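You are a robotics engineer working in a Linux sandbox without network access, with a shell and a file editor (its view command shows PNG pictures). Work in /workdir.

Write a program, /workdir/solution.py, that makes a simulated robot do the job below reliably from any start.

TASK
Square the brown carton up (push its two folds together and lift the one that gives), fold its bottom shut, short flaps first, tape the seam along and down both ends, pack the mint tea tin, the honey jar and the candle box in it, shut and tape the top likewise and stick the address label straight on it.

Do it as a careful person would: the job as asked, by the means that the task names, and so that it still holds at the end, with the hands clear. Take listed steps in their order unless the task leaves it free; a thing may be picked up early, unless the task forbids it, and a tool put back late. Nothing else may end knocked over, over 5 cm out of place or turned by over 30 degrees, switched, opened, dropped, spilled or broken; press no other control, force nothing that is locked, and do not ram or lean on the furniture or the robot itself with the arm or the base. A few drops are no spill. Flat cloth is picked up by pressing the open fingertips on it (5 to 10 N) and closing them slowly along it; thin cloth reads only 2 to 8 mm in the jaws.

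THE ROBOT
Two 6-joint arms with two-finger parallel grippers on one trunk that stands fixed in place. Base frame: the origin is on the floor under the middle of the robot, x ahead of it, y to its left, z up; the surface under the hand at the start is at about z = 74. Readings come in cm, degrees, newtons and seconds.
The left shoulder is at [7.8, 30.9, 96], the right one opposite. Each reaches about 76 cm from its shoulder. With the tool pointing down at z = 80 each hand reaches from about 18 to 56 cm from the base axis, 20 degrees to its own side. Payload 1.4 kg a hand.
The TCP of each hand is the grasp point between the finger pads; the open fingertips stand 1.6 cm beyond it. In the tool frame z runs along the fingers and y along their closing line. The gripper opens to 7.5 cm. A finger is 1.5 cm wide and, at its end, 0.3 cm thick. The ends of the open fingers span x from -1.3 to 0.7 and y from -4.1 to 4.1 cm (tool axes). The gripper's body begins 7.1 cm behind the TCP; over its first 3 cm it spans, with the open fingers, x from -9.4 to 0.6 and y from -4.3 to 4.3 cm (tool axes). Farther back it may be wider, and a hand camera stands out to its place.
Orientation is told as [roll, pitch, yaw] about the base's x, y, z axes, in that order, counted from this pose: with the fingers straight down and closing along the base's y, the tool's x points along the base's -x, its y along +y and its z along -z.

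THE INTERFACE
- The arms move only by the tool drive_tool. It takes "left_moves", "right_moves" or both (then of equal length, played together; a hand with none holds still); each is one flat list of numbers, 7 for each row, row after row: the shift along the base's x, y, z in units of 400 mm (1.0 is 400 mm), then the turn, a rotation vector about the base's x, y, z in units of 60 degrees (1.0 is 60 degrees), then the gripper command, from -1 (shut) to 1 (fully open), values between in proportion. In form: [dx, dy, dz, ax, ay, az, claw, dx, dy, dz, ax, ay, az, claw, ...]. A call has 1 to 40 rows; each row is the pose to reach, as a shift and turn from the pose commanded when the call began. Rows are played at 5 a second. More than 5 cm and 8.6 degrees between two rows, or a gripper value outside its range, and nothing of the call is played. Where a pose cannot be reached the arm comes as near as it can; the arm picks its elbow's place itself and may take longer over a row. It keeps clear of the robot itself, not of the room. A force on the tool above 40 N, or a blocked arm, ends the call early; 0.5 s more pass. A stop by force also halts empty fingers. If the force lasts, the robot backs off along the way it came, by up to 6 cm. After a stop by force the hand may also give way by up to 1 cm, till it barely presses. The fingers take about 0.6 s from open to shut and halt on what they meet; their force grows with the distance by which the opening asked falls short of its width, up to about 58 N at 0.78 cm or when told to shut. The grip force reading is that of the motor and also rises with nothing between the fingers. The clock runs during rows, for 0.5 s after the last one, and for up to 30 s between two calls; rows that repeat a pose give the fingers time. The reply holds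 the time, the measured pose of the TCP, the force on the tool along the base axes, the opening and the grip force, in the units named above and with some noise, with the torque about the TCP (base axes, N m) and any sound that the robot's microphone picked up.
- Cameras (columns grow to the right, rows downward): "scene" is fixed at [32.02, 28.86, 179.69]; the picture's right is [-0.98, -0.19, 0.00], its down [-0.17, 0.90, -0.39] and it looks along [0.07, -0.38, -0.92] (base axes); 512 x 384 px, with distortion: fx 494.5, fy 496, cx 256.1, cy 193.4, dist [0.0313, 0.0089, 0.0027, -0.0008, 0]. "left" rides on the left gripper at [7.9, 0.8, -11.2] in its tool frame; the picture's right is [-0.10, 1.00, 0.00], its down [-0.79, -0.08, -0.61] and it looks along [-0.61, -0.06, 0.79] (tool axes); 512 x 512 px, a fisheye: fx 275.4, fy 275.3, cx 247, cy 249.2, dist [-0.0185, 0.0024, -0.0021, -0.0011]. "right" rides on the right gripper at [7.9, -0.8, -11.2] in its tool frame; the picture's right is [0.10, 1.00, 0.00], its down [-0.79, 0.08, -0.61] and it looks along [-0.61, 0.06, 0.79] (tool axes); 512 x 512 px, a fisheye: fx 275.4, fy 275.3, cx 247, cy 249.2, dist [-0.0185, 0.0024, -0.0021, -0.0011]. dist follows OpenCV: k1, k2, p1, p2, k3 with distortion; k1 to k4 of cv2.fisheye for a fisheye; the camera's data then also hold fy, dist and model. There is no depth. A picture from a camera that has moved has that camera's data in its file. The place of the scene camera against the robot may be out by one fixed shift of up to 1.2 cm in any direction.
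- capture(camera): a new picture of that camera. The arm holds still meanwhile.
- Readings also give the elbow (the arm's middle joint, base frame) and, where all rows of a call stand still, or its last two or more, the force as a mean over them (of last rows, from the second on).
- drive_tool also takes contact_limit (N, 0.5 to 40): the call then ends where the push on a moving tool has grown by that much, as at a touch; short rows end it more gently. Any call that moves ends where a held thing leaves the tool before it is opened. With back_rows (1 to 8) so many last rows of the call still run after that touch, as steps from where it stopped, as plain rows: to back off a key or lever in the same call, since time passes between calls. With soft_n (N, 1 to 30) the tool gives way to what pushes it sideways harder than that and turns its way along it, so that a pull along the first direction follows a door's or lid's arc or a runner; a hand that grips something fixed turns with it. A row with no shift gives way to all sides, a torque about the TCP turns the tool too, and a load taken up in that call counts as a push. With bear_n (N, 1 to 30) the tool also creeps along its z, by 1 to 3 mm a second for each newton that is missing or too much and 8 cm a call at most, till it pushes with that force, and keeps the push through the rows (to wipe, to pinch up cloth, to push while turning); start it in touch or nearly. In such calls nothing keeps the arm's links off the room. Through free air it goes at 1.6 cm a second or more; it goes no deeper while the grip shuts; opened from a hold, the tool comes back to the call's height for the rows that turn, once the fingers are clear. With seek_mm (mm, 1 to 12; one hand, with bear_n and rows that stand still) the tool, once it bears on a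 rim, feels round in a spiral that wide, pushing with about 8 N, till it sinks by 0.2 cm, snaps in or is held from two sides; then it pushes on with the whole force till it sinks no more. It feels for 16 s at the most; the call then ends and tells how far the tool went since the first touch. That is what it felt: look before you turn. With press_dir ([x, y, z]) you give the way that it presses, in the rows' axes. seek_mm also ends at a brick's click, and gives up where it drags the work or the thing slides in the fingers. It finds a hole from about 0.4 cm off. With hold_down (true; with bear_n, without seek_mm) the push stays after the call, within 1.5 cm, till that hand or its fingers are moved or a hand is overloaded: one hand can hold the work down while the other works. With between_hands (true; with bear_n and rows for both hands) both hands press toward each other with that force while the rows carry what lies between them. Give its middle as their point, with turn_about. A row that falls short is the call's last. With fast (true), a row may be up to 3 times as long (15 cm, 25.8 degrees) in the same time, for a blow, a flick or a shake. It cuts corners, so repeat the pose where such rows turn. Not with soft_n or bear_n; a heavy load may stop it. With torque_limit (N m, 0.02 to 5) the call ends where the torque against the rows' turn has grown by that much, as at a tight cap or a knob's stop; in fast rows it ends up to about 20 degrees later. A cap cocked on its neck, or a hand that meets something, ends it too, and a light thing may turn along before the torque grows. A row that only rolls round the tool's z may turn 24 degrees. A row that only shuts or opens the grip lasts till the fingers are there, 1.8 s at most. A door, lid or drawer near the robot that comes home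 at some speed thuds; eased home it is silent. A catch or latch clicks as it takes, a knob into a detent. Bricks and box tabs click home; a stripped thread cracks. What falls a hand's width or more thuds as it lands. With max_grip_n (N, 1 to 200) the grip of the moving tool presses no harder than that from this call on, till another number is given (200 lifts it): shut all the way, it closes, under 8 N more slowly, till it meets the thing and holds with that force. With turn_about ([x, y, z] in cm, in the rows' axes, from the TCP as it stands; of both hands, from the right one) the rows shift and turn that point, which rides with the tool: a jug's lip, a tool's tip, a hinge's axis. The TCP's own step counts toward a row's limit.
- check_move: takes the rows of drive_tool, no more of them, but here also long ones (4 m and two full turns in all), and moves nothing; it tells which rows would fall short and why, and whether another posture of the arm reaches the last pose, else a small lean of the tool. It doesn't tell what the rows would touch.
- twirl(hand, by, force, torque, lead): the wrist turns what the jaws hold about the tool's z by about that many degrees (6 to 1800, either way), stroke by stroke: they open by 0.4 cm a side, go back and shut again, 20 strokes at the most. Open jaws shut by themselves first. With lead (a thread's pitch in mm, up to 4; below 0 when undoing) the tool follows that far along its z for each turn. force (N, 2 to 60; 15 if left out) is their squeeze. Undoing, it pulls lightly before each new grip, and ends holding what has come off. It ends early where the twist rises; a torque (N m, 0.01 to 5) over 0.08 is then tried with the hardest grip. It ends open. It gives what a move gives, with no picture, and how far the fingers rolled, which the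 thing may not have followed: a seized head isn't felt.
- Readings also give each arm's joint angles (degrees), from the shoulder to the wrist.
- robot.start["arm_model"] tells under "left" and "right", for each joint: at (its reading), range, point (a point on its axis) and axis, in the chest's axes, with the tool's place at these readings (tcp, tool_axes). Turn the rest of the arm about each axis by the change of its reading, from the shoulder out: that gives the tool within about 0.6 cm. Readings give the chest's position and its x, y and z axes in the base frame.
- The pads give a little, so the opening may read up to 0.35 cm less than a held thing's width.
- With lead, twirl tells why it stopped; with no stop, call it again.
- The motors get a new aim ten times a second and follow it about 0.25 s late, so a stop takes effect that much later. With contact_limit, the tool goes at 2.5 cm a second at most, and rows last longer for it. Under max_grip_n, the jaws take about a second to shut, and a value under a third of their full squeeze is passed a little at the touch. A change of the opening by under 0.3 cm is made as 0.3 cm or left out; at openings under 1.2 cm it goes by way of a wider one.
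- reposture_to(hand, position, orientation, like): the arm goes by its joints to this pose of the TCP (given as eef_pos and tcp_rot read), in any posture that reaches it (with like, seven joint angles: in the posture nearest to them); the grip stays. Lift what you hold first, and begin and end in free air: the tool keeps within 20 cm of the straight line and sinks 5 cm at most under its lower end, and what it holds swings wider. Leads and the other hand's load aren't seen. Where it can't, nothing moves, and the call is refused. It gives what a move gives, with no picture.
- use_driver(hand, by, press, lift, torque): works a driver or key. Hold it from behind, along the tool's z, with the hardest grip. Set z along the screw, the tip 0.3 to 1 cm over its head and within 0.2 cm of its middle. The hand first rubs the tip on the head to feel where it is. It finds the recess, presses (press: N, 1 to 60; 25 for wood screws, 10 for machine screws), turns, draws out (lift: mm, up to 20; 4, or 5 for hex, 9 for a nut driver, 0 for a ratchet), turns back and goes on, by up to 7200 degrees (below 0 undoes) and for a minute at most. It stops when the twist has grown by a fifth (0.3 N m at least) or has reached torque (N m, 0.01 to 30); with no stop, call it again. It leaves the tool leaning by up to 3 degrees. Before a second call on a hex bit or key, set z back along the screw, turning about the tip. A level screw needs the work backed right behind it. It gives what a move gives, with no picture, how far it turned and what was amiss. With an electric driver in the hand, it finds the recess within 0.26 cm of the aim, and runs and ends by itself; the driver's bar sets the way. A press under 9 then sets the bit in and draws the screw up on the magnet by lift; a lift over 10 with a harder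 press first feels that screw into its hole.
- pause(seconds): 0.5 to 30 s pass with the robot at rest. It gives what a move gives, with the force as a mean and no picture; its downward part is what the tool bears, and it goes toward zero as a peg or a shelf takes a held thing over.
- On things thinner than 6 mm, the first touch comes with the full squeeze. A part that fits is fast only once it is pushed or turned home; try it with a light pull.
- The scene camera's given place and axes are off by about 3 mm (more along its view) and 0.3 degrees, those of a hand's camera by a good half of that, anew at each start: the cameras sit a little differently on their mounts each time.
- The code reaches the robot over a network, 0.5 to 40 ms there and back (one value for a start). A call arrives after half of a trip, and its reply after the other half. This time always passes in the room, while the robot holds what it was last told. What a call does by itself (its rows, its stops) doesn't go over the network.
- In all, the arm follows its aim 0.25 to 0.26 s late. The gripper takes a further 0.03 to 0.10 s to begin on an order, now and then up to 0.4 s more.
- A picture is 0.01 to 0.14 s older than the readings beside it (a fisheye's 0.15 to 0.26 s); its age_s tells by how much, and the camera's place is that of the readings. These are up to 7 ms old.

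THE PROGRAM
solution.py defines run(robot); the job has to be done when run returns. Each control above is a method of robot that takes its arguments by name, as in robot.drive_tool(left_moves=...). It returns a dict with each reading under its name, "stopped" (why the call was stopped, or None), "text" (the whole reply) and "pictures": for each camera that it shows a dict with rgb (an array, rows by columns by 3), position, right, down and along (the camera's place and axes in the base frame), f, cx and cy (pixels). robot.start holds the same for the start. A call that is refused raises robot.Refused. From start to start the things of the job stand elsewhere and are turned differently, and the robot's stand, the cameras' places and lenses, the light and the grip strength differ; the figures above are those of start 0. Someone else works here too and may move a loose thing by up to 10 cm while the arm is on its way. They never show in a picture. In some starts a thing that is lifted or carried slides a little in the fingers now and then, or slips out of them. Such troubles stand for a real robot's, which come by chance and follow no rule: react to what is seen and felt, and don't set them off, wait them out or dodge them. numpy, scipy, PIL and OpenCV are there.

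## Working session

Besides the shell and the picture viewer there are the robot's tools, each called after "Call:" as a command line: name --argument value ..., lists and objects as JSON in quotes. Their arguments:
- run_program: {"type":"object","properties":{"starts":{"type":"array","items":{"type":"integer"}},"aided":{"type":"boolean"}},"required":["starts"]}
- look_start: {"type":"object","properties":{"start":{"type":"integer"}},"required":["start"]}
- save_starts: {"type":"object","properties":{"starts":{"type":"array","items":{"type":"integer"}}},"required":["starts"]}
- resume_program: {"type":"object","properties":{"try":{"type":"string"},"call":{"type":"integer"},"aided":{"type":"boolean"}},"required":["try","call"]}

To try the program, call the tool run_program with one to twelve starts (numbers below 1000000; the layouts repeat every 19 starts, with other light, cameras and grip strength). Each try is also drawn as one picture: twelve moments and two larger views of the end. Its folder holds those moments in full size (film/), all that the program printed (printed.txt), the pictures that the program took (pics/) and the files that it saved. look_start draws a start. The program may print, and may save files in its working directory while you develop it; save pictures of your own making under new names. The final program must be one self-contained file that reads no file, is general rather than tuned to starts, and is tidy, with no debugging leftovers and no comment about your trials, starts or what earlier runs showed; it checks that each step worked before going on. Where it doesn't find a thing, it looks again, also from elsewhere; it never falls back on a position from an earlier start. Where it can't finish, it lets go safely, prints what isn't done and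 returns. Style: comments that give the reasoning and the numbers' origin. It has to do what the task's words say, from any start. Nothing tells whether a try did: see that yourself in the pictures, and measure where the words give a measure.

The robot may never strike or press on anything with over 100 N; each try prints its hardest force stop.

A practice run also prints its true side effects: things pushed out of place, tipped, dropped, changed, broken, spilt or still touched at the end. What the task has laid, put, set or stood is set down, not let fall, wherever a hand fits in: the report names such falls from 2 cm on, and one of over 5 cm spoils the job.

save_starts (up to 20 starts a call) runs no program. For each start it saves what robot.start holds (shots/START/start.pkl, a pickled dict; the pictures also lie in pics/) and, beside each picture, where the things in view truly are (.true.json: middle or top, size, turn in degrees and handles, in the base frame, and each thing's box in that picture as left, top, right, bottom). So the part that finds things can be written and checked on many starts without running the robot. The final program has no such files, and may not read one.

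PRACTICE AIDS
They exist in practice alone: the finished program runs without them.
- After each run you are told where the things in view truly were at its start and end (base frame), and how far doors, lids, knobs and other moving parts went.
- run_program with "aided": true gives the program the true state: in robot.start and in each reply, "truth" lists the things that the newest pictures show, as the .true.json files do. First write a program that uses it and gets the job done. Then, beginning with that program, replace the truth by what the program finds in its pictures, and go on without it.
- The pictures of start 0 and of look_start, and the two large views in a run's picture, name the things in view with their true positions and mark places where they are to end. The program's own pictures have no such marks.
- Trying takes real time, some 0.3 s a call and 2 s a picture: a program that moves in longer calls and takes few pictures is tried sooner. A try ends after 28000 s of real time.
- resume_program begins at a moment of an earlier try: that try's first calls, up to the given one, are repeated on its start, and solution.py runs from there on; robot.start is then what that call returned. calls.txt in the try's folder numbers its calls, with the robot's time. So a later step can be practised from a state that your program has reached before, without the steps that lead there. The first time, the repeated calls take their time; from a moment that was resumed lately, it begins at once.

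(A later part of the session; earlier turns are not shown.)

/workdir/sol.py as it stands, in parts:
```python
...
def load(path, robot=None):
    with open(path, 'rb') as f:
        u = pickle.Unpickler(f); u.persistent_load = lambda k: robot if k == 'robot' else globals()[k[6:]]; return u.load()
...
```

```bash
cd /workdir && cat p/k_tape.py
```

```text
# ---------------------------------------------------------------- taping

TOP, END, ROLLER_RADIUS = HEIGHT / 2 + BOARD, LENGTH / 2 + BOARD / 2, 1.2


@dataclass
class Face:
    """A face of the shut carton as the roller runs over it, in the carton's frame."""
    way: np.ndarray
    inward: np.ndarray
    height: float          # from the carton's middle
    edge: float            # where it ends, along the way
    leans: tuple           # places along the way, and the gun's lean there: 90 is upright, 0 with the handle level to the left

    def point(self, along):
        return self.way * along - self.inward * self.height

    def spot(self, along, off=0.0):
        """The roller's middle and the gun's lean."""
        return self.point(along) - self.inward * (ROLLER_RADIUS + off), np.interp(along, *self.leans)


# The roll touches a face once the handle trails by 41 degrees; the wrist does not have the range for much less than that.
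RIGHT_END = Face(Z, -X, END, TOP, ((0.5, 5), (124, 118)))
SEAM = Face(-X, -Z, TOP, END, ((-11, -7, -2, 4, 9.5), (118, 100, 95, 70, 38)))
LEFT_END = Face(-Z, X, END, math.inf, ((0,), (36,)))
HANDOVER, TAPE_END, CUT_LEAN = -2, 1.5, 55
READY, SIGHTING = (vec(15.5, 0, 10.5), 102), (vec(15.5, 0, 7.5), 110)
FIRST_HALF = [RIGHT_END.spot(-2.8, 2.6), RIGHT_END.spot(TOP), SEAM.spot(HANDOVER + 1)]
SECOND_HALF = [SEAM.spot(HANDOVER), SEAM.spot(4), SEAM.spot(END), LEFT_END.spot(-TOP, 1), LEFT_END.spot(TAPE_END),
               (LEFT_END.spot(TAPE_END, 1)[0], CUT_LEAN)]
WAY_BACK = [(vec(-16, 0, 10), 60), (vec(-4, 0, 10.5), 76), (vec(9, 0, 10), 95)]


def gun_pose(carton, point, lean):
    R, (g, G) = carton.R @ ry(lean) @ rx(90), WORK_GRIPS[carton.under]
    return carton.at(*point) + R @ (g - ROLLER), R @ G


def work_place(bench, carton, room):
    """A place where the carton can be folded and taped: the stroke takes nearly all the range of the right wrist."""
    arm, space = bench.right, Space(BODY + boxes_of(bench.others('carton', GUN.name)))
    held, arm.held = arm.held, in_hand(GUN_BALLS, *WORK_GRIPS[carton.under])
    wish, give = (38, -21, -56), (1.5, 3, 3)

    def awkward(places):
        cartons = replace(carton, x=places[:, 0], y=places[:, 1], yaw=places[:, 2])
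        # The left arm holds the carton from the far side, and must not have to reach across the right hand's way.
        beyond = dot(ARM_BASES[1][0] - cartons.at(), cartons.R[..., 1])
        total = norm((places - wish) / give) ** 2 + np.maximum(1 - beyond, 0) ** 2 / 2
        # The start of the stroke is farthest out, and has to be in reach even if the carton comes to stand a little askew.
        total += strain(arm.solve(*gun_pose(replace(cartons, yaw=cartons.yaw + 2.5), *FIRST_HALF[0]))[1])
        for spot in [READY, *FIRST_HALF[:2], *SECOND_HALF[2:]]:
            total = posture_cost(arm, *gun_pose(cartons, *spot), HANDLE_WIDTH, space, total, room=2.5, keep=150)
        return total - norm((places - wish) / give) ** 2

    place = bench.best_place(carton, wish, give, np.vstack([balls(rectangle(0, 0, 0, LENGTH, WIDTH, 4)[:, 0], 3), room]), awkward)
    arm.held = held
    return place


class Stroke:
    """The tape gun on its way over the carton.

    At the roller the arm yields a centimetre to each newton, and the tape drags with 2 to 6 N. So the gun goes in short
    steps, each of which makes up for the lag and the drift of the last, and it feels where the edges are.
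    """

    def __init__(self, bench):
        self.rig, self.arm, self.carton = bench.rig, bench.right, bench.carton
        self.face, self.lean, self.aside, self.drag = RIGHT_END, READY[1], 0.0, 1.2
        self.veer = 0.0      # how far the roller is to be beside the seam at the left end
        self.bench = bench  # DEV

    @property
    def roller(self):
        (p, R), (_, g, G) = self.arm.pose, self.arm.cargo
        return (p + R @ ((ROLLER - g) @ G) - self.carton.at()) @ self.carton.R

    def go(self, point, lean, press=0.0, pull=0.0, **options):
        track = self.veer * np.clip(-point[0] / END, 0, 1)
        p, R = gun_pose(self.carton, point + (track + self.aside) * Y, lean)
        force = self.carton.R @ (self.face.inward * press + self.face.way * pull)
        self.rig.move(self.arm, (p, R, np.r_[force, np.cross(self.carton.at(*point) - p, force)]), **options)
        self.lean, self.aside = lean, np.clip(self.aside + 0.6 * (track - self.roller[1]), -2.5, 2.5)
        show_roller(self, point, press, pull)  # DEV

    def land(self):
        """Drawn backward, the gun cuts the tape, so it has to be moving up when it first touches."""
        self.go(*RIGHT_END.spot(-2.8, 2.6), hold=2)
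        self.go(*RIGHT_END.spot(-2, 0.5))
        self.go(*RIGHT_END.spot(-1), 3)

    def roll(self, until):
        """Rolls to this place on the face, or till the roller sinks over its edge. Returns how deep the face was felt to lie."""
        face = self.face
        aim, level = self.roller @ face.way, self.roller @ face.inward
        while self.roller @ face.way < until - 0.7:
            ending = self.roller @ face.way > face.edge - 2.8
            aim += 0.7 if ending else 1.5
            self.go(*face.spot(aim), 4 if ending else 5.5, self.drag)
            lag, depth = aim - self.roller @ face.way, self.roller @ face.inward
            if ending and depth > level + 0.9:
                break
            if lag > 4 or depth > 2 - face.height:
                raise Trouble('the tape gun does not roll along the carton')
            self.drag, level = np.clip(self.drag + 0.7 * lag, -2, 8), level if ending else depth
        return level + ROLLER_RADIUS

    def roll_onto(self, face):
        """Rolls over the edge onto the next face. The roller leaps off there, and is brought back so that no part stays bare."""
        along = self.roll(self.face.edge + 4) + 1.7
        self.face, self.drag = face, max(self.drag, 1)
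        pull = self.drag if self.roller @ face.way < along else 0
        for _ in range(4):
            self.go(*face.spot(along, 0.3), 0, pull)
            lag = along - self.roller @ face.way
            if abs(lag) < 0.6:
                break
            pull = np.clip(pull + 0.9 * lag, -2, 8)
        for press in (3, 5.5):
            self.go(*face.spot(along), press, max(pull, 0))

    def cut(self):
        """Leant far back over the tape, the gun cuts it about 2 cm behind the roller."""
        for lean in (44, CUT_LEAN):
            self.go(self.face.spot(self.roller @ self.face.way)[0], lean, 4)

    def leave(self):
        u, _, w = self.face.spot(self.roller @ self.face.way, 3)[0]
        self.go(vec(u, 0, w + 1), self.lean)
        self.go(vec(u, 0, 10), np.clip(self.lean, 60, 115))
        self.go(*WAY_BACK[-1], step=2)


def steadying_pose(bench, spots, gap, above, low, high, wish):
    """A pose in which the left hand can press on the shut carton while the gun passes these spots.

    low, high and wish: its u and v, the way that it leans, how far, and its turn about the fingers.
    """
    left, right, carton = bench.left, bench.right, replace(bench.carton, near=90, far=90)
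    space = bench.space('carton').plus([PLATFORM_BERTH], carton.boxes())
    for spot in spots:
        space = space.beside(right, right.solve(*gun_pose(carton, *spot))[0], HANDLE_WIDTH)

    def pose(x):
        return tip_at(carton.at(0, 0, TOP) + x[..., :2] @ carton.R.T[:2], carton.R @ rz(x[..., 2]) @ ry(-x[..., 3]) @ rz(x[..., 4]) @ DOWN)

    def cost(arm, x):
        total = 4 * norm((x - wish) / np.subtract(high, low)) ** 2 + strain(arm.solve(*raised(pose(x), above))[1])
        return posture_cost(arm, *pose(x), gap, space, total + digging(pose(x)[1]), keep=700)

    return pose(best_hand([left], cost, low, high, 'hold the carton for the tape gun')[1])


def sight_gun(view, carton, felt):
    """The carton where the right arm has to take it to be, so that the roller runs on the seam.

    The view looks along the seam at the roller. felt: the roller's place by the arm's readings, which may be 2 cm out.
    """
    def tints(u, v, w):
        return view.read(view.tint, view.camera.project(carton.at() + point_of(u, v, w) @ carton.R.T))

    def tape(tints_beside):
        """How much deeper in colour than both its sides a band of the tape's width, 4.8 cm, is."""
        return np.min([(tints_beside(2 * side) - tints_beside(2.8 * side)) @ (0, 1, 1) for side in (-1, 1)], 0)

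    lines, u = grid(np.arange(-2, 2, 0.05), np.arange(-0.14, 0.14, 0.005)), np.arange(-10, 4, 0.5)
    v = lines[:, :1] + lines[:, 1:] * (u + 6)
    crack = (np.minimum(tints(u, v - 0.3, TOP), tints(u, v + 0.3, TOP)) - tints(u, v, TOP))[..., 0]
    offset, slope = peak(lines, np.clip(np.maximum(crack, tape(lambda off: tints(u, v + off, TOP))), 0, 0.4).mean(1))
    spots = grid(np.arange(-4.5, 4.5, 0.1), np.arange(4, 9, 0.25))
    found = tape(lambda off: tints(felt[0], spots[:, :1] + off, spots[:, 1:] + np.linspace(-1, 1, 7))).mean(1)
    print('  SIGHT seam %.1f %.1f roller' % (offset, np.degrees(slope)), peak(spots, found), '%.2f' % found.max())  # DEV
    if found.max() < 0.25:
        raise Trouble("the tape gun's roller is not to be seen")
    beside = peak(spots, found)[0] - offset - slope * (felt[0] + 6)
    x, y, _ = carton.at(0, felt[1] - beside - slope * felt[0])
    return replace(carton, x=x, y=y, yaw=carton.yaw + math.degrees(slope))


def tape_seam(bench, place):
    """Tapes up the right end, along the seam and down the left end, while the left hand holds flaps and carton."""
    rig, left, right = bench.rig, bench.left, bench.right

    def press(pose, gap, above):
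        travel(rig, left, raised(pose, above), bench.space(), gap)
        rig.settle(left)
        # The fingers touch before they press, or the soft wrist would swing them aside.
        rig.move(left, *[(*pose, -force * Z) for force in range(0, 17, 2)], step=0.7, hold=2)
        if left.lag[2] > 1.5:
            raise Trouble('the long flaps do not go down')

    def lift():
        left.trim = np.zeros(6)
        rig.shift(left, 3 * Z)

    if bench.failures:
        with suppress(Trouble):
            return check_tape(bench)
    slide(bench, place, 1.4 - bench.failures / 8)
    park(rig, left, bench.space())
    move_gun(bench, bench.gun_place)
    take_gun(bench, lambda _: WORK_GRIPS[bench.carton.under])
    travel(rig, right, gun_pose(bench.carton, *READY), bench.space())
    bench.view(left, bench.carton.at(4, 0, 6), bench.space(), Z - 1.3 * bench.carton.R[:, 0], 34)
    bench.look(bench.carton, left)
    # First the open hand presses on both long flaps, leant so that its camera looks along the seam between the fingers.
    on_flaps = steadying_pose(bench, FIRST_HALF[1:], gap=7, above=6.5,
                              low=(-7, -0.1, -10, 32, -1), high=(-5, 0.1, 10, 46, 1), wish=(-6, 0, 0, 36, 0))
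    beside_seam = steadying_pose(bench, SECOND_HALF + WAY_BACK[:2], gap=0, above=4,
                                 low=(-8, 5.2, -120, 10, -180), high=(4, 6, 30, 75, 180), wish=(-5, 5.5, -45, 30, 0))
    press(on_flaps, 7, 6.5)
    travel(rig, right, gun_pose(bench.note(replace(bench.carton, near=90, far=90)), *SIGHTING), bench.space(), hold=3)
    stroke = Stroke(bench)
    stroke.carton = sight_gun(View(rig.capture('left'), rig), bench.carton, stroke.roller)
    Dev.pics[-1].sight = bench.carton, Stroke(bench).roller, true_roller(bench), right.pose; show_roller(stroke, SIGHTING[0], 0, 0)  # DEV
    try:
        stroke.land()
        stroke.roll_onto(SEAM)
        stroke.roll(HANDOVER)
        # The tape now holds the flaps. It would drag the carton along while the left hand makes way, so the gun stops pulling.
        stroke.go(*SEAM.spot(stroke.roller @ SEAM.way), 5.5)
        lift()
        press(beside_seam, 0, 4)
        # Tape only sticks within 1.4 cm of the seam, and this far from the sighting the arm may be out to either side.
        stroke.veer = (0, 0.8, -0.6, 1.4, 0.4)[bench.failures]
        stroke.roll_onto(LEFT_END)
        stroke.roll(TAPE_END)
        stroke.cut()
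    finally:
        # The carton is held until the gun is far off, so that tape that has not been cut tears instead of lifting it.
        stroke.leave()
        set_down(bench, right, bench.gun_place)
        lift()
    park(rig, left, bench.space())
    check_tape(bench)


def check_tape(bench):
    """Looks at the carton from above and from both ends. The tape is deeper in colour than the card beside it, or glares."""
    carton, space = replace(bench.carton, near=90, far=90), bench.space()
    park(bench.rig, bench.right, space)
    # The right camera cannot get round to face its end, and looks from the near side.
    looks = (bench.left, 3, (0, 0, 1), 30), (bench.left, -8, (-1.2, 0, 1), 30), (bench.right, 9, (1.3, -0.8, 0.8), 26)
    views = [View(bench.view(arm, carton.at(u, 0, 3), space, carton.R @ way, far), bench.rig) for arm, u, way, far in looks]
    carton = locate(views, carton, 6, 20, bench.others('carton'))[0]
    parts = (('left end', LEFT_END, np.linspace(-3, -1.5, 4)), ('right end', RIGHT_END, np.linspace(1.5, 3, 4)),
             ('seam', SEAM, np.arange(-10, 11)))
    parts = (('L', LEFT_END, np.arange(-4, 4, 0.5)), ('R', RIGHT_END, np.arange(4, -4, -0.5)), *parts)  # DEV
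    for name, face, spots in parts:
        points = carton.at() + np.array([[face.point(along) + v * Y for v in (-4.5, -0.8, 0.8, 4.5)] for along in spots]) @ carton.R.T
        seen = np.array([view.sees(points.reshape(-1, 3), []).reshape(-1, 4).min(1) for view in views])
        # Seen edge on, a face cannot be told from what lies behind it.
        seen *= [unit(points[:, 1] - view.camera.p) @ carton.R @ face.inward > 0.15 for view in views]
        tints = np.array([view.read(view.tint, view.camera.project(points)) for view in views])
        shows = (((tints[:, :, [1, 2]] - tints[:, :, [0, 3]]) @ [(0, 0.7), (1, 0), (1, 0)]).min(2).max(2) * seen).max(0)
        print('  TAPE', name, ' '.join('%d' % v for v in 100 * shows), seen.mean(1))  # DEV
        if len(name) == 1: continue  # DEV
        if (shows < 0.1).sum() > 1:
            raise Trouble(f"the carton's {name} is not taped")
    bench.note(replace(carton, taped=True))
```

View /workdir/runs/145_start4017/film.png

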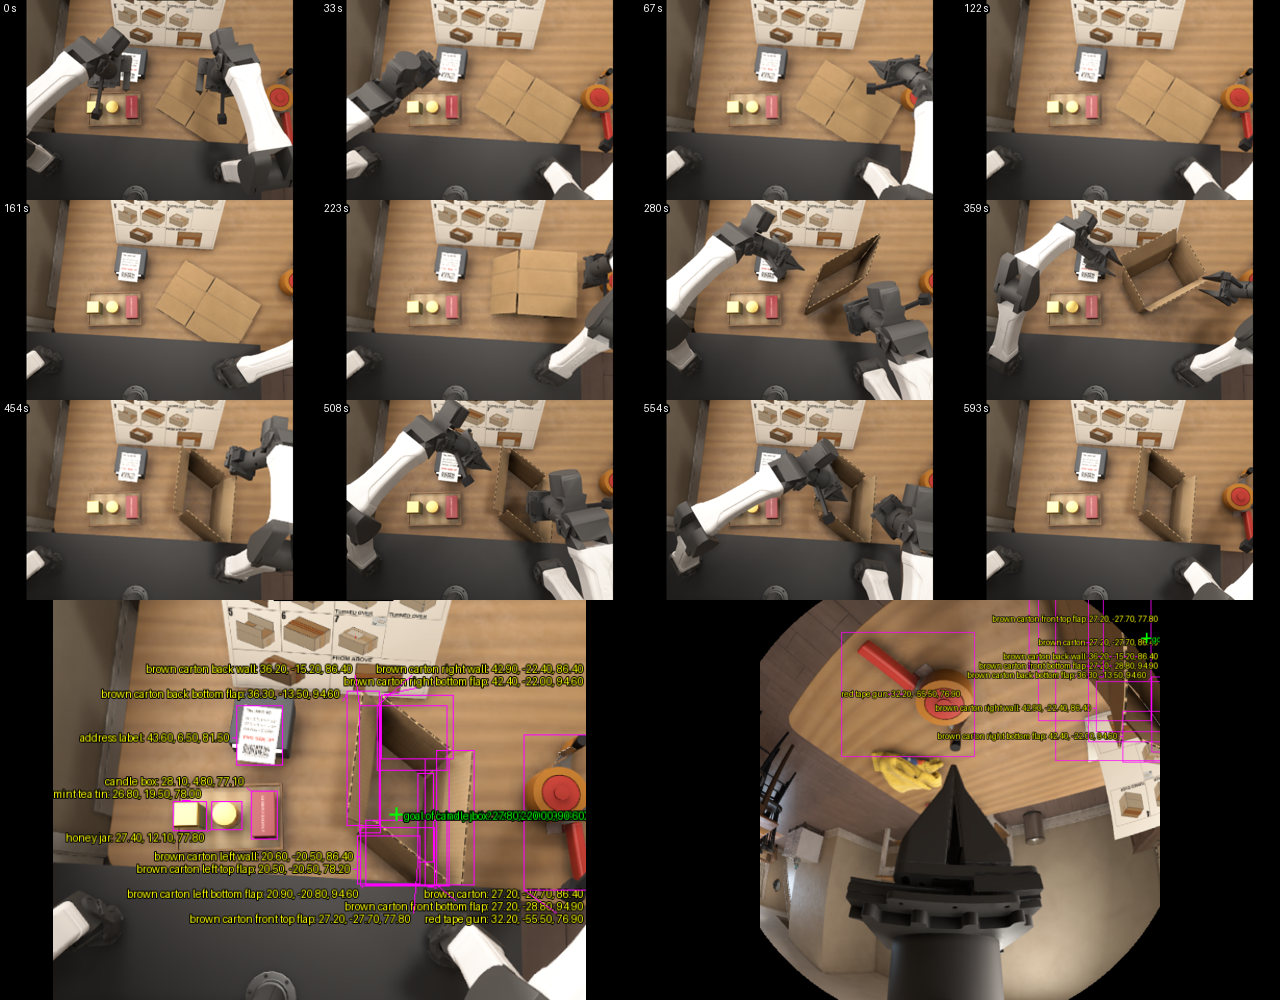

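View /workdir/runs/145_start4019/film.png

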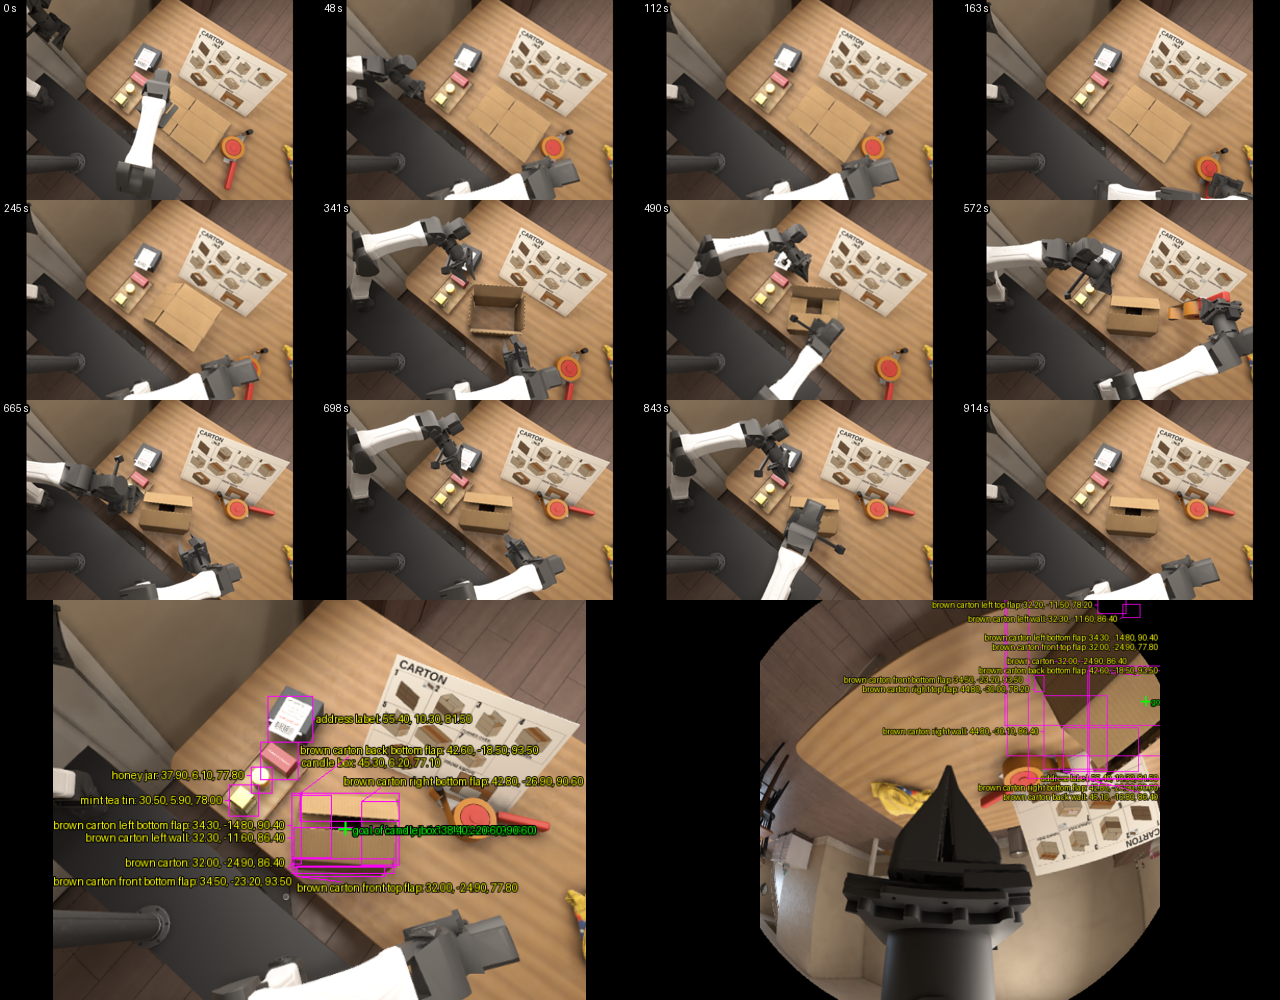

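```bash
cd /workdir && cat p/b_robot.py
```

```text
# ---------------------------------------------------------------- arms

# The joints are springs. These stiffnesses (N m/rad) and the friction in Arm.lead are fitted to the difference
# between commanded and measured joint angles; the gears' give (degrees per N m) and play to the cameras' places.
STIFFNESS = vec(80, 80, 80, 10, 10, 10)
GIVE = vec(0, 0.045, 0.08, 0.53, 0.9, 0)
PLAY = vec(0.14, 0.04, 0, 0.04, 0.08, 0.17)
TRIM_LIMIT = vec(4, 4, 4, 12, 12, 8)      # degrees of extra lead, about 12 N at the fingertips
NO_FORCE = np.zeros(3)
# However far the joints' zeros are out, the position that is read is right in this posture. Measured against known places,
# the same amends hold everywhere else, as far as they take no more than so many degrees of any joint.
TRUE_POSTURE, MOST_AMENDS = vec(2, 36, 84, 63, 78, 2), 8.6


class Arm:
    """One arm. Joint angles are always those that it reports; poses are where the tool truly is."""

    def __init__(self, name, reply):
        self.name, self.side = name, 1 if name == 'left' else -1
        self.set_offsets(np.zeros(6), np.zeros(3))
        self.eye_shift, self.eye_turn = np.zeros(3), np.eye(3)    # of the camera on its mount
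        self.let_go()
        self.read(reply)
        self.rest()
        self.grip = self.gap

    def set_offsets(self, of_joints, of_whole):
        self.offsets, self.shift = of_joints, of_whole
        self.amends = forward(self.side, TRUE_POSTURE)[0] - forward(self.side, self.bent(TRUE_POSTURE))[0]

    def let_go(self):
        self.cargo = None                 # what it carries, as it last stood, and the tool's pose in that thing's frame
        self.held = np.zeros((0, 4))      # balls (x, y, z, radius) that fill what it carries, in the tool frame
        self.load = (0, np.zeros(3))      # that thing's weight and centre of mass

    def read(self, reply):
        angles = Rotation.from_euler('xyz', reply[self.name + '_tcp_rot'], degrees=True)
        self.reading = vec(*reply[self.name + '_eef_pos']), angles.as_matrix() @ DOWN
        # Both are rounded, so their mean is finer than either. The third of the seven joints never moves.
        self.q = (inverse(self.side, *self.reading) + np.delete(reply[self.name + '_joint angles'], 2)) / 2
        self.gap = reply[self.name + '_finger_gap']

    def rest(self):
        """Takes the place where the arm stands as its aim, as the robot does after a stop."""
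        self.command, self.aim = self.reading, self.q.copy()
        self.heading, self.trim = np.zeros(6), np.zeros(6)

    def bent(self, q):
        return q + self.offsets + GIVE * weight_torques(q + self.offsets)

    def amending(self, q, by):
        p, R = forward(self.side, q)
        turns = inverse(self.side, p + by, R) - q
        return turns * MOST_AMENDS / np.maximum(abs(turns).max(-1, keepdims=True), MOST_AMENDS)

    def true(self, q):
        q = self.bent(q)
        return q + self.amending(q, self.amends)

    def pose_at(self, q):
        p, R = forward(self.side, self.true(q))
        return p + self.shift, R

    @property
    def pose(self):
        return self.pose_at(self.q)

    @property
    def goal(self):
        return self.pose_at(self.aim)

    @property
    def tip(self):
        p, R = self.pose
        return p + R @ TIP

    @property
    def lag(self):
        """How far the fingertips stand from their aim: the surest sign of contact on these soft arms."""
        p, R = self.goal
        return self.tip - p - R @ TIP

    def margin(self, q):
        """Degrees to the nearest joint limit, which binds the true and the reported angle, or to a stretched elbow."""
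        low, high = np.sort([q, self.true(q)], 0)
        return np.minimum(np.minimum(low - Q_MIN, Q_MAX - high).min(-1) - 1.5, low[..., 2] - 34)

    def solve(self, p, R):
        true = inverse(self.side, p - self.shift, R)
        q = true + self.amending(true, -self.amends)
        for _ in range(2):
            q = true - self.amending(q, self.amends)
        q = q - GIVE * weight_torques(q) - self.offsets
        return q, self.margin(q)

    def lead(self, q, heading, push):
        """How far the command must lie beyond q for the arm to get there and push with this force (and torque)."""
        p, R, joints, axes = chain(self.side, q + self.offsets)

        def torques(point, force):
            return vec(*[np.cross(point - joint, force) @ axis for joint, axis in zip(joints, axes)]) / 100

        wanted = torques(p, push[:3]) + torques(p + R @ self.load[1], Z * self.load[0])
        if len(push) == 6:
            wanted += np.array(axes) @ push[3:] / 100
        # Friction grows with the weight that a joint bears.
        borne = weight_torques(q + self.offsets)
        friction = vec(0.3, 0.25, 0.3, 0.5, 0.58, 0.55) + vec(0, 0.11, 0.11, 0.4, 1.2, 0) * abs(borne)
        return np.degrees(wanted / STIFFNESS) + heading * friction + vec(0, 0, -0.2, 0, 0, 0) + self.trim


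class Rig:
    """The robot's controls in terms of true poses and of forces."""

    def __init__(self, robot):
        self.robot = robot
        self.left, self.right = self.arms = Arm('left', robot.start), Arm('right', robot.start)
        self.scene_shift, self.scene_turn = np.zeros(3), np.eye(3)

    def other(self, arm):
        return self.right if arm is self.left else self.left

    def capture(self, name):
        return Camera(name, self.robot.capture(camera=name)['pictures'][name], self)

    def play(self, rows, **options):
        """Runs {arm: [(joint angles, force), ...]}, all lists equally long."""
        commands = {}
        for arm, own in rows.items():
            before, heading, commands[arm] = arm.aim, arm.heading, []
            for q, push in own:
                # Friction turns round as soon as a joint has gone a tenth of a degree the other way.
                heading = np.clip(heading + (q - before) / 0.1, -1, 1)
                ahead = np.clip(q + arm.lead(q, heading, push), Q_MIN + 0.3, Q_MAX - 0.3)
                commands[arm].append((forward(arm.side, ahead), q, heading))
                before = q
        # The lead may stretch a row beyond the 5 cm and 8.6 degrees that are allowed.
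        sequence, last = [], {arm: arm.command for arm in rows}
        for row in zip(*commands.values()):
            row = dict(zip(rows, row))
            count = max(steps_between(last[arm], row[arm][0], 4.9, 8.4) for arm in rows)
            parts = {arm: between(last[arm], row[arm][0], count) for arm in rows}
            sequence += [{arm: (parts[arm][i], *row[arm][1:]) for arm in rows} for i in range(count)]
            last = {arm: row[arm][0] for arm in rows}
        while sequence:
            # A call has up to 40 rows. Its turns count from its start, and would flip round at 180 degrees.
            turns = [max(norm(rotvec(row[arm][0][1] @ arm.command[1].T)) for arm in rows) for row in sequence[:40]]
            count = next((i for i, turn in enumerate(turns) if turn > 165), 40)
            self.drive(sequence[:count], options)
            sequence = sequence[count:]

    def drive(self, part, options):
        moves = {}
        for arm in part[0]:
            p0, R0 = arm.command
            poses = [row[arm][0] for row in part]
            moves[arm.name + '_moves'] = [float(v) for p, R in poses
                                          for v in (*(p - p0) / 40, *rotvec(R @ R0.T) / 60, arm.grip / 3.75 - 1)]
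        try:
            # A row that falls short would leave the commanded pose unknown, so the robot is asked first.
            answer = self.robot.check_move(**moves)['text']
            if 'fall short' in answer:
                raise Unreachable(answer)
            reply = self.robot.drive_tool(**moves, **options)
        except self.robot.Refused as refusal:
            raise Stopped(str(refusal))
        for arm in self.arms:
            arm.read(reply)
        why = reply['stopped'] or ' '.join(line for line in reply['text'].split('\n') if 'out of reach' in line)
        if why:
            # A stop also makes the arm that held still give up its command.
            for arm in self.arms if reply['stopped'] else part[0]:
                arm.rest()
            raise Lost(why) if 'left the tool' in why else Stopped(why)
        for arm in part[0]:
            arm.command, arm.aim, arm.heading = part[-1][arm]
        if any(arm.cargo and arm.gap < 1 for arm in part[0]):
            raise Lost('what the hand carried has slipped out')

    def play_easing(self, rows, times, **options):
        """The robot's guard goes by the command, which lies beyond a hand that pushes. Where it objects, that hand eases off."""
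        for _ in range(times):
            try:
                return self.play(rows, **options)
            except Unreachable as why:
                rows = {arm: [(q, force * (0.75 if f'{arm.name} hand would fall' in str(why) else 1)) for q, force in own]
                        for arm, own in rows.items()}
        self.play(rows, **options)

    def restate(self, arm):
        """Rows count from the last command. Where the robot's idea of that differs from ours, this tells it outright."""
        p, R = arm.command
        with suppress(self.robot.Refused):
            arm.read(self.robot.reposture_to(hand=arm.name, position=p.tolist(), like=np.insert(arm.q, 2, 0).tolist(),
                                             orientation=Rotation.from_matrix(R @ DOWN).as_euler('xyz', degrees=True).tolist()))

    def follow(self, paths, step=1.0, hold=0, steer=(), **options):
        """Takes each arm in {arm: [(position, rotation[, force]), ...]} through its poses, in straight lines.

        Arms in steer make up for their lag every third row, and so overcome a resistance that isn't known.
        """
        rows, last = {arm: [] for arm in paths}, {arm: arm.goal for arm in paths}
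        for poses in zip(*paths.values()):
            count = max(steps_between(last[arm], pose, step, min(3 * step + 1.5, 7)) for arm, pose in zip(paths, poses))
            for arm, pose in zip(paths, poses):
                for p, R in between(last[arm], pose, count):
                    q, margin = arm.solve(p, R)
                    if margin < -1:
                        raise Trouble(f'the {arm.name} arm cannot reach {p.round()}')
                    rows[arm].append((q, pose[2] if len(pose) > 2 else NO_FORCE))
                last[arm] = pose
        rows = {arm: own + own[-1:] * hold for arm, own in rows.items()}
        total = len(next(iter(rows.values())))
        chunk = 3 if steer else total
        for i in range(0, total, chunk):
            self.play_easing({arm: own[i:i + chunk] for arm, own in rows.items()}, 2 * (chunk < 9), **options)
            for arm in steer:
                if norm(arm.lag) > 3:
                    raise Trouble(f'the {arm.name} hand is held up')
                arm.trim = np.clip(arm.trim + 0.8 * (arm.aim - arm.q), -TRIM_LIMIT, TRIM_LIMIT)

    def move(self, arm, *poses, **options):
        self.follow({arm: poses}, **options)

    def shift(self, arm, by, **options):
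        p, R = arm.goal
        self.move(arm, (p + by, R), **options)

    def settle(self, arm):
        """Works off the few millimetres by which an arm comes to rest beside its aim."""
        for _ in range(3):
            if norm(arm.lag) < 0.15:
                break
            arm.trim = np.clip(arm.trim + 0.8 * (arm.aim - arm.q), -TRIM_LIMIT, TRIM_LIMIT)
            self.move(arm, arm.goal, hold=1)

    def jaws(self, arm, gap, **options):
        arm.grip = float(np.clip(gap, 0, 7.5))
        self.move(arm, arm.goal, hold=6 if gap == 0 else 3, **options)


# ---------------------------------------------------------------- cameras

# What the shut gripper covers of its own camera's picture, and the fisheye's image circle.
GRIPPER_OUTLINE = np.array([(245, 200), (272, 243), (316, 298), (330, 335), (388, 338), (388, 422), (338, 457), (338, 512),
                            (156, 512), (156, 457), (104, 422), (104, 338), (162, 335), (176, 295), (218, 243)])
HAND_MASK = cv2.fillPoly(cv2.circle(np.zeros((512, 512), np.uint8), (247, 249), 292, 255, -1), [GRIPPER_OUTLINE], 0)


class Camera:
    """One picture with the lens and the place that it was taken from."""

    def __init__(self, name, data, rig):
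        self.name, self.rgb = name, data['rgb']
        self.focal, self.centre = vec(data['f'], data.get('fy', data['f'])), vec(data['cx'], data['cy'])
        self.lens, self.fisheye = vec(*data.get('dist', [0] * 5)), data.get('model') == 'fisheye'
        u, _, vt = np.linalg.svd(np.column_stack([data['right'], data['down'], data['along']]))
        self.given = vec(*data['position']), u @ vt
        self.postures = {arm.name: (arm.q - PLAY * arm.heading, arm.gap) for arm in rig.arms}
        self.mask = HAND_MASK if self.fisheye else np.full(self.rgb.shape[:2], 255, np.uint8)
        for arm in rig.arms:
            if arm.name == name:
                p, R = arm.reading
                self.given = (self.given[0] - p) @ R, R.T @ self.given[1]
        self.place(rig)

    def place(self, rig):
        """Sets the camera's true pose from the rig's calibration."""
        if self.name == 'scene':
            self.p, self.R = self.given[0] + rig.scene_shift, rig.scene_turn @ self.given[1]
        else:
            arm = getattr(rig, self.name)
            p, R = arm.pose_at(self.postures[self.name][0])
            self.p, self.R = p + R @ (self.given[0] + arm.eye_shift), R @ arm.eye_turn @ self.given[1]

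    def distort(self, x, y):
        k = self.lens
        r2 = x * x + y * y
        gain = 1 + r2 * (k[0] + r2 * (k[1] + r2 * k[4]))
        return np.stack([x * gain + 2 * k[2] * x * y + k[3] * (r2 + 2 * x * x), y * gain + k[2] * (r2 + 2 * y * y) + 2 * k[3] * x * y], -1)

    def stretch(self, angle):
        k, a2 = self.lens, angle * angle
        return 1 + a2 * (k[0] + a2 * (k[1] + a2 * (k[2] + a2 * k[3])))

    def project(self, points):
        c = (points - self.p) @ self.R
        if self.fisheye:
            r = np.hypot(c[..., 0], c[..., 1]) + 1e-9
            angle = np.minimum(np.arctan2(r, c[..., 2]), 1.4)
            return c[..., :2] * (angle * self.stretch(angle) / r)[..., None] * self.focal + self.centre
        depth = np.maximum(c[..., 2], 1)
        return self.distort(np.clip(c[..., 0] / depth, -2, 2), np.clip(c[..., 1] / depth, -2, 2)) * self.focal + self.centre

    def rays(self, pixels):
        """Unit vectors toward these pixels, in the camera's axes."""
        seen = (pixels - self.centre) / self.focal
        if self.fisheye:
            r = angle = norm(seen) + 1e-9
            for _ in range(6):
                angle = r / self.stretch(angle)
            return np.c_[seen * (np.sin(angle) / r)[:, None], np.cos(angle)]
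        ideal = seen
        for _ in range(6):
            ideal = ideal + seen - self.distort(*ideal.T)
        return unit(np.c_[ideal, np.ones(len(ideal))])
```

```bash
cd /workdir && ls runs/145_start4019/pics | tail -12; cat q9.py; cat seq.py; python3 seq.py 145_start4019 | tail -c 2500
```

```text
822_left.json
822_left.png
825_right.json
825_right.png
826_scene.json
826_scene.png
833_left.json
833_left.png
836_right.json
836_right.png
837_scene.json
837_scene.png
import sys, glob, cv2
from data import show
d = sys.argv[1]; want = [int(a) for a in sys.argv[3:]]
files = iter(sorted((f for f in glob.glob(f'runs/{d}/pics/*.png') if '/000_' not in f), key=lambda f: int(f.split('/')[-1].split('_')[0])))
at = {int(l.split()[0]): next(files) for l in open(f'runs/{d}/calls.txt') if l.split()[0].isdigit() and l.split()[3] == 'capture'}
ks = [k for k in at if any(a <= k <= b for a, b in zip(want[::2], want[1::2]))]; print(ks)
show([cv2.imread(at[k])[..., ::-1] for k in ks], int(sys.argv[2]), scale=0.8 if len(ks) > 6 else 1)
import sys, glob, re
for d in sys.argv[1:]:
    pics = iter(f.split('_')[-1][0] for f in sorted((f for f in glob.glob(f'runs/{d}/pics/*.png') if '/000_' not in f), key=lambda f: int(f.split('/')[-1].split('_')[0])))
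    s = ''; n = 0
    for l in open(f'runs/{d}/calls.txt'):
        w = l.split()
        if not w[0].isdigit(): continue
        k = int(w[0])
        if w[3] == 'drive_tool': n += 1
        elif w[3] == 'capture':
            if n: s += f' {n}' + (f'<{k}>' if n > 3 else ''); n = 0
            s += next(pics, '?')
        elif w[3] != 'check_move': s += ' ' + w[3][:4].upper()
        if len(w) > 4: s += ' !' + ' '.join(w[4:])
    print(d, s)
145_start4019  2s 1l 1l 1l 1l 1l 1l 1l 1l 1l 1l 1l 1l 1l 1l 1l 1l 2r 1r 1r 1r 1r 1r 1r 1r 1r 1r 1r 1r 1r 1r 1r 1r 2l 1l 2r 1r 2rs 14<154>rs 3rls PAUS 17<200>l 1rs 3ls 10<233>l 1rs 2lrs PAUS 17<280>l 1rs PAUS 40<366>l 1rs 4<379>ls PAUS 61<504>l 1rs 3rs 10<537>lls REPO 11<563>l 1rs 2l 1l 1r 3lrs 15<618>l 1rs 3rs 1rs 1rs 3l 1rs 2l 1l 1r 2lrs 12<692>l 1rs 5<707>l 1rs 2l 1l 1r 4<731>l 1rs 2l 1l 1r 6<759>l 1rs 3l 1rs 3l 1rs 3l 1rs
```

```bash
cd /workdir && cat p/l_pack.py
```

```text
# ---------------------------------------------------------------- packing

GOODS = (TIN, JAR, CANDLES)
TRAY_FLOOR, CARTON_FLOOR = 0.6, 0.75      # above the table
# For each good: its size, the turn after which it looks the same, and the ranges of u and v for its middle in the carton.
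# All stand crosswise. The right end stays free, so that the flap there can be bent in far enough to stay down.
PACKING = {TIN.name: ((5, 5, 6.8), 90, (-7.6, -7), (2.8, 4)), JAR.name: ((5, 5, 6.4), 1, (-7.5, -6.2), (-4, -2.8)),
           CANDLES.name: ((9, 4.6, 5), 180, (-0.8, 0.8), (-4, 4))}


def packing_place(bench, arm):
    """A hand can reach straight down only near its shoulder. The flaps are spread, but must leave it a way to the goods."""
    room = [rectangle(0, 0, 0, LENGTH, WIDTH, 4), rectangle(0, 0, 8, LENGTH + 6, WIDTH + 6, 4)]
    return bench.best_place(bench.carton, (37, -13 if arm is bench.left else -22, -56), (1.5, 2, 4), balls(np.vstack(room)[:, 0], 3),
                            lambda places: 2 * np.maximum(norm(places[:, :2] - shoulder(arm.side)[:2]) - 54, 0) ** 2)


def plan_packing(bench, arm, carton, good):
    """A cost, the grip in the good's frame, and the tool's pose and the good's place as it is set down in the carton."""
    size, period, u_range, v_range = PACKING[good.name]
    size, gap, space = vec(*size), size[1] + 1, bench.space(good.name, 'carton').plus(carton.boxes())
    shell = grid([-1, 0, 1], [-1, 0, 1], [0.3, 0.65, 1]) * size * (0.5, 0.5, 1) * ((0.8, 0.8, 1) if period == 1 else 1)

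    def poses(x):
        """x: the grip's turn, lean, depth and offset; the good's turn in the carton, its two tilts and its place."""
        turn, lean, depth, offset, final, tilt_u, tilt_v, u, v = x.T
        G = rz(np.round(turn / period) * period) @ ry(lean) @ DOWN
        g = point_of(offset, 0, size[2] - depth) - G @ TIP
        final = 90 + np.round((final - 90) / period) * period
        R = carton.R @ rx(tilt_u) @ ry(tilt_v) @ rz(final)
        foot = carton.at() + point_of(u, v, 0) @ carton.R.T
        foot[:, 2] = TABLE + CARTON_FLOOR - (grid([-1, 1], [-1, 1], [0]) * size / 2 @ R.transpose(0, 2, 1))[..., 2].min(1)
        return (g, G), (foot, R), final

    def cost(x):
        (g, G), (foot, R), _ = poses(x)
        points = foot[:, None] + shell @ R.transpose(0, 2, 1)
        total = (x[:, 1] / 50) ** 2 + 2 * (2.2 - x[:, 2]) + (x[:, 3] / 2) ** 2 + (x[:, 5] ** 2 + x[:, 6] ** 2) / 100
        u, v, _ = ((points - carton.at()) @ carton.R).T
        total += 9 * np.maximum(np.maximum(u - 3.3, abs(v) + 0.5 - WIDTH / 2).max(0), 0) ** 2 + 99 * (abs(v).max(0) > WIDTH / 2)
        take, leave = (good.at(0, 0, TRAY_FLOOR) + g @ good.R.T, good.R @ G), (foot + apply(R, g), R @ G)
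        total += sum(strain(arm.solve(*pose)[1]) for pose in (take, raised(take, 7), leave, raised(leave, 4))) / 2
        best = np.argsort(total)[:300]
        total[best] += 9 * np.maximum(1.2 - box_distance(points[best], space.things).min(1), 0) ** 2 - 999
        for pose, wider in (leave, 0), (raised(leave, 3), 0), (take, 1), (raised(take, 3.5), 1), (raised(take, 7.5), 1):
            total = posture_cost(arm, *pose, gap + wider, space, total, room=1.5, keep=200)
        return total + 999

    slack = (size[0] - 5) / 2
    x, least = search(cost, (-180, -45, 1.3, -slack, -180, -15, -15, u_range[0], v_range[0]),
                      (180, 45, 2.2, slack, 180, 15, 15, u_range[1], v_range[1]), 8000, 6)
    cost(x[None]); print('  pack', good.name, arm.name, x, '%.0f' % least)  # DEV
    (g, G), (foot, R), final = poses(x[None])
    place = replace(good, x=foot[0, 0], y=foot[0, 1], yaw=carton.yaw + final[0], z=TABLE + CARTON_FLOOR - TRAY_FLOOR)
    return least, (g[0] + TRAY_FLOOR * Z, G[0]), (foot[0] + R[0] @ g[0], R[0] @ G[0]), place


def way_out(bench, arm, pose, up, gap, name):
    """Poses from a set-down to above the flaps. The higher the hand is, the more it may swing. up: of the good, in the tool frame."""
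    stages, space = [], bench.space(name).beside(bench.rig.other(arm))
    for height in range(3, 19, 3):
        swing = RANDOM.random((400, 1)) * ((height - 3) / 15) ** 0.7
        rotations = turned(RANDOM.normal(0, 30, (400, 3)) * swing) @ pose[1]
        positions = pose[0] + Z * height + RANDOM.normal(0, (4, 4, 0), (400, 3)) * swing
        stages.append((positions, rotations, 10 * (1 - (rotations @ up)[:, 2]), space))
    return thread(arm, stages, gap, 6, 200)[0]


def take_good(bench, arm, name, grip):
    size = vec(*PACKING[name][0])
    filling = grid(np.linspace(-1, 1, int(size[0] / 2)), [-1, 1], [0, 0.5, 1]) * (size - 2) * (0.5, 0.5, 1) + (1 + TRAY_FLOOR) * Z
    park(bench.rig, bench.rig.other(arm), bench.space())
    pick_up(bench, arm, name, grip, (size[1] + 2, size[1] - 0.05), 20, balls(filling, 1.15), (2, filling.mean(0)))


def resting(good, tip, floor):
    """The good as it stands (tip 0) or lies (90) on a floor that high above the table, with its middle over the same point."""
    R, model = rz(good.yaw) @ ry(tip), good if good.name != JAR.name else LYING_JAR if tip else JAR
    x, y, z = vec(*good.at(*good.middle)[:2], TABLE + floor + abs(R[2]) @ PACKING[good.name][0] / 2) - R @ good.middle
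    return replace(model, x=x, y=y, z=z, yaw=good.yaw, tip=tip)


def find_again(bench, name):
    """Looks for a good that may have slipped out of the fingers, and may then lie any way round."""
    good, others = bench.things[name], bench.others(name)
    for far, distance in ((15, 32), (30, 42)):
        views = [View(bench.view(arm, good.at(), bench.space(), Z + 0.5 * way, distance), bench.rig)
                 for arm in bench.rig.arms for way in (arm.side * X, arm.side * Y)]
        fits = [locate(views, resting(good, tip, TRAY_FLOOR), far, 180, others, z=0.6) for tip in (0, 90)]
        scores = [score + colour_score(views, replace(found, x=vec(found.x)))[0] for found, score in fits]
        report_fits(bench, fits, scores)  # DEV
        if max(scores) > 0.42:
            found = fits[np.argmax(scores)][0]
            on_table = box_distance(vec(*found.at(*found.middle)[:2], TABLE), boxes_of(others)) > 1
            # It lies no lower than the floor that it is on, but may lie higher on the tray's rim.
            return bench.note(replace(found, z=max(found.z, resting(found, found.tip, 0 if on_table else TRAY_FLOOR).z)))
    raise Trouble(f'the {name} is not to be seen')


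def plan_righting(bench, arm, good):
    """A cost, the grip for a toppled good, and its next place on the tray: upright, or else lying so that it can be stood up.

    To turn it by a quarter, the hand has to lean one way as it grips, and the other way as it lets go.
    """
    space, gap = bench.space(good.name), PACKING[good.name][0][1] + 2
    grips = np.array([ry(lean - good.tip) @ rz(flip) @ DOWN for lean in range(-40, 71, 5) for flip in (0, 180)])
    spots = bench.things[TRAY.name].placed(grid([0, -6, 6], [0, -2.3, 2.3], [5]))      # clear of the tray's rim
    x, y, _ = spots[np.minimum(box_distance(spots, boxes_of(bench.others(good.name, TRAY.name))), 7).argmax()]
    places = [resting(replace(good, x=x, y=y, yaw=yaw, tip=0), tip, TRAY_FLOOR) for tip in (0, 90) for yaw in range(0, 360, 10)]

    def costs(place):
        pose = tip_at(place.at(*good.middle), place.R @ grips)
        return sum(posture_cost(arm, *raised(pose, by), gap, space, room=1.2) for by in (0, 3.5, 7.5))

    righted, only_moved = np.split(np.array([costs(place) for place in places]), 2)
    total = costs(good) + np.vstack([righted, only_moved + 15 + (only_moved + righted.min(0)).min(1, keepdims=True)])
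    i, j = np.unravel_index(total.argmin(), total.shape)
    print('  right', good.name, arm.name, 'tip', good.tip, '>', places[i].tip, 'yaw %.0f >' % good.yaw, places[i].yaw, 'lean', j // 2 * 5 - 40, j % 2, 'cost %.0f' % total[i, j])  # DEV
    return total[i, j], tip_at(good.middle, grips[j]), places[i]


def set_upright(bench, name):
    plan = []

    def grip(good):
        cost, *plan[:] = plan_righting(bench, arm, good)
        if cost > 60 + 50 * bench.failures:
            raise Trouble(f'no hand can get at the {name} where it has fallen')
        return plan[0]

    for _ in range(3):
        arm = min(bench.rig.arms, key=lambda arm: plan_righting(bench, arm, bench.things[name])[0])
        take_good(bench, arm, name, grip)
        if not set_down(bench, arm, plan[1]).tip:
            return
    raise Trouble(f'the {name} cannot be stood up again')


def put_in(bench, arm, name):
    rig, gap, plan = bench.rig, PACKING[name][0][1] + 1, []

    def grip(good):
        cost, *plan[:] = plan_packing(bench, arm, bench.carton, good)
        if cost > 45 + 30 * bench.failures:
            raise Trouble(f'the {arm.name} hand cannot set the {name} into the carton')
        return plan[0]

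    take_good(bench, arm, name, grip)
    (_, G), leave, place = plan
    way = way_out(bench, arm, leave, G[2], gap, name)
    travel(rig, arm, way[-1], bench.space(name), upright=G[2])
    rig.settle(arm)
    if not stands_at(bench.carton, bench.look(bench.carton, arm)):
        raise Trouble('the carton has been moved')
    rig.move(arm, *way[::-1], step=1.2)
    rig.settle(arm)
    rig.move(arm, leave, step=0.5, hold=2)
    arm.let_go()
    bench.note(place)
    rig.jaws(arm, gap)
    rig.move(arm, *way, step=1.5, hold=2)
    bench.look(place, arm, least=0.2)


def pack(bench, name):
    """Packs a good with the hand that has more room for it. From then on the good counts as part of the carton."""
    def bother(choice):
        return plan_packing(bench, *choice, bench.things[name])[0] + 8 * (choice[1] is not bench.carton)

    def inside(up_to):
        u, v, _ = ((bench.things[name].edges()[0] - bench.carton.at()) @ bench.carton.R).T
        return u.mean() > -LENGTH / 2 and abs(v.mean()) < WIDTH / 2 and u.max() < up_to

    # The right flap's edge comes down at u = 4.3, and can shove the candle box a little. The others have to leave room for that.
    limit = (4.3 if name == CANDLES.name else -1.3) + bench.failures / 2
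    if bench.failures:
        find_again(bench, name)
    # What has toppled in its place and cannot be got out again is left so.
    if bench.things[name].tip and (bench.failures < 3 or not inside(limit)):
        set_upright(bench, name)
    if not inside(limit):
        choices = [(arm, bench.carton) for arm in bench.rig.arms]
        if not inside(LENGTH / 2 + 1):
            choices += [(arm, packing_place(bench, arm)) for arm in bench.rig.arms]
        arm, place = min(choices, key=bother)
        stand_up(bench, place, 1)
        put_in(bench, arm, name)
    if not inside(limit):
        raise Trouble(f'the {name} is not in its place in the carton')
    carton = bench.carton
    filling = [((centre - carton.at()) @ carton.R, carton.R.T @ R, half) for centre, R, half in bench.things.pop(name).boxes()]
    bench.note(replace(carton, contents=(*carton.contents, *filling)))
```

```bash
cd /workdir && cat > /tmp/q.py <<'E'
import json, numpy as np
d=json.load(open('runs/145_start4019/pics/837_scene.json'))
R=np.column_stack([d['right'],d['down'],d['along']]); p=np.array(d['position'])
for n,(u,v,z) in dict(roll=(402,208,79.4),end=(477,218,77.5),roller=(365,182,79.7)).items():
    r=R@np.array([(u-d['cx'])/d['f'],(v-d['cy'])/d['f'],1]); print(n,p+r*(z-p[2])/r[2])
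E
python3 /tmp/q.py; ls runs/*_start10/state_survey.pkl runs/*start29/state_* | tail -30; cat fake.py | head -80; cat t2.py
```

```text
roll [ 64.13171587 -43.26917375  79.4       ]
end [ 75.37069312 -61.13764071  77.5       ]
roller [ 63.93172501 -31.26606129  79.7       ]
runs/111_start29/state_aside.pkl
runs/111_start29/state_back.pkl
runs/111_start29/state_bottom.pkl
runs/111_start29/state_candles.pkl
runs/111_start29/state_jar.pkl
runs/111_start29/state_label.pkl
runs/111_start29/state_open.pkl
runs/111_start29/state_over.pkl
runs/111_start29/state_press.pkl
runs/111_start29/state_spread.pkl
runs/111_start29/state_square.pkl
runs/111_start29/state_survey.pkl
runs/111_start29/state_tape.pkl
runs/111_start29/state_tape2.pkl
runs/111_start29/state_tin.pkl
runs/111_start29/state_top.pkl
runs/143_start10/state_survey.pkl
"""A robot that simply obeys."""
import pickle, numpy as np, sol
from sol import *
class Fake:
    class Refused(Exception): pass
    def __init__(s, n):
        s.start = pickle.load(open(f'/workdir/shots/{n}/start.pkl', 'rb')); s.last = {k: v for k, v in s.start.items() if k != 'pictures'}; s.rows = 0
        s.cmd = {h: Arm(h, s.last).reading for h in ('left', 'right')}
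    def drive_tool(s, **k):
        r = s.last = dict(s.last, text='clock', stopped=None)
        for h, side in (('left', 1), ('right', -1)):
            if h + '_moves' in k:
                m = vec(*k[h + '_moves'][-7:]); p, R = s.cmd[h]; s.cmd[h] = p, R = p + m[:3] * 40, turned(m[3:6] * 60) @ R; n = len(k[h + '_moves']) // 7
                r[h + '_eef_pos'], r[h + '_tcp_rot'], r[h + '_joint angles'], r[h + '_finger_gap'] = list(p), list(Rotation.from_matrix(R @ DOWN.T).as_euler('xyz', degrees=True)), list(np.insert(inverse(side, p, R), 2, 0)), round((m[6] + 1) * 3.75, 2)
        s.rows += n + 2.5
        return r
    def check_move(s, **k): return {'text': ''}
    def capture(s, camera): return dict(pictures=s.start['pictures'])
from dry import *
import copy, re, traceback
sol.check_tape = lambda b: b.note(replace(b.carton, taped=True)); sol.View = lambda *a: None; sol.sight_gun = lambda v, c, f: c; Dev.pics.append(Dev); sol.flaps_text = lambda: ''; sol.flap_angle = lambda v, c, n, a, b: (getattr(c, n), 1); Obey.pause = lambda s, **k: None
ims = []; V = '-v' in sys.argv; last = next((a for a in sys.argv[1:] if a in DSTEPS), 'back')
for n in [int(a) for a in sys.argv[1:] if a.isdigit()]:
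    b = bench_of(n); t0 = time.process_time(); b0 = copy.copy(b); b0.things = dict(b.things); shown = []; out = io.StringIO()
    def mk(b, k):
        print('MARK', k, '%.0f' % (time.process_time() - t0))
        if k in ('open', 'square', 'spread'): shown.append(([b.things['tape gun'], b.carton], {'open': (255, 0, 0), 'square': (0, 0, 255), 'spread': (0, 140, 0)}[k]))
    sol.mark = mk
    with contextlib.redirect_stdout(out):
        try: dev_steps(b, 'aside', last)
        except Trouble as e: print('!!', e, [f.name for f in traceback.extract_tb(e.__traceback__)][2:])
    L = out.getvalue().splitlines()
    if V: print('\n'.join(l for l in L if 'FLAPS' not in l and 'roller' not in l))
    else:
        s = ''; cur = {}
        for l in L:
            if l.startswith('  tips'): w = l.split(); cur[w[1]] = w[3]
            elif l.startswith('  place'): s += ' @' + ','.join(x.split('.')[0] for x in l.split()[-5:-2]) + '(%.0f)' % float(l.split()[-1])
            elif re.search(r' (hand|pack|label) .*\] ', l): s += ' ' + l.split()[-1]
            elif l.startswith('MARK'): s += (' ' + '/'.join(cur.values()) if cur else '') + ' ' + l.split()[1][:4] + '|'; cur = {}
            elif l.strip().startswith('!!'): s += ' ' + l
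        print(n, '%.0fs' % (time.process_time() - t0), s, flush=True)
    ims.append(plan_view(b0, shown, 2))
show(ims, 4)
```

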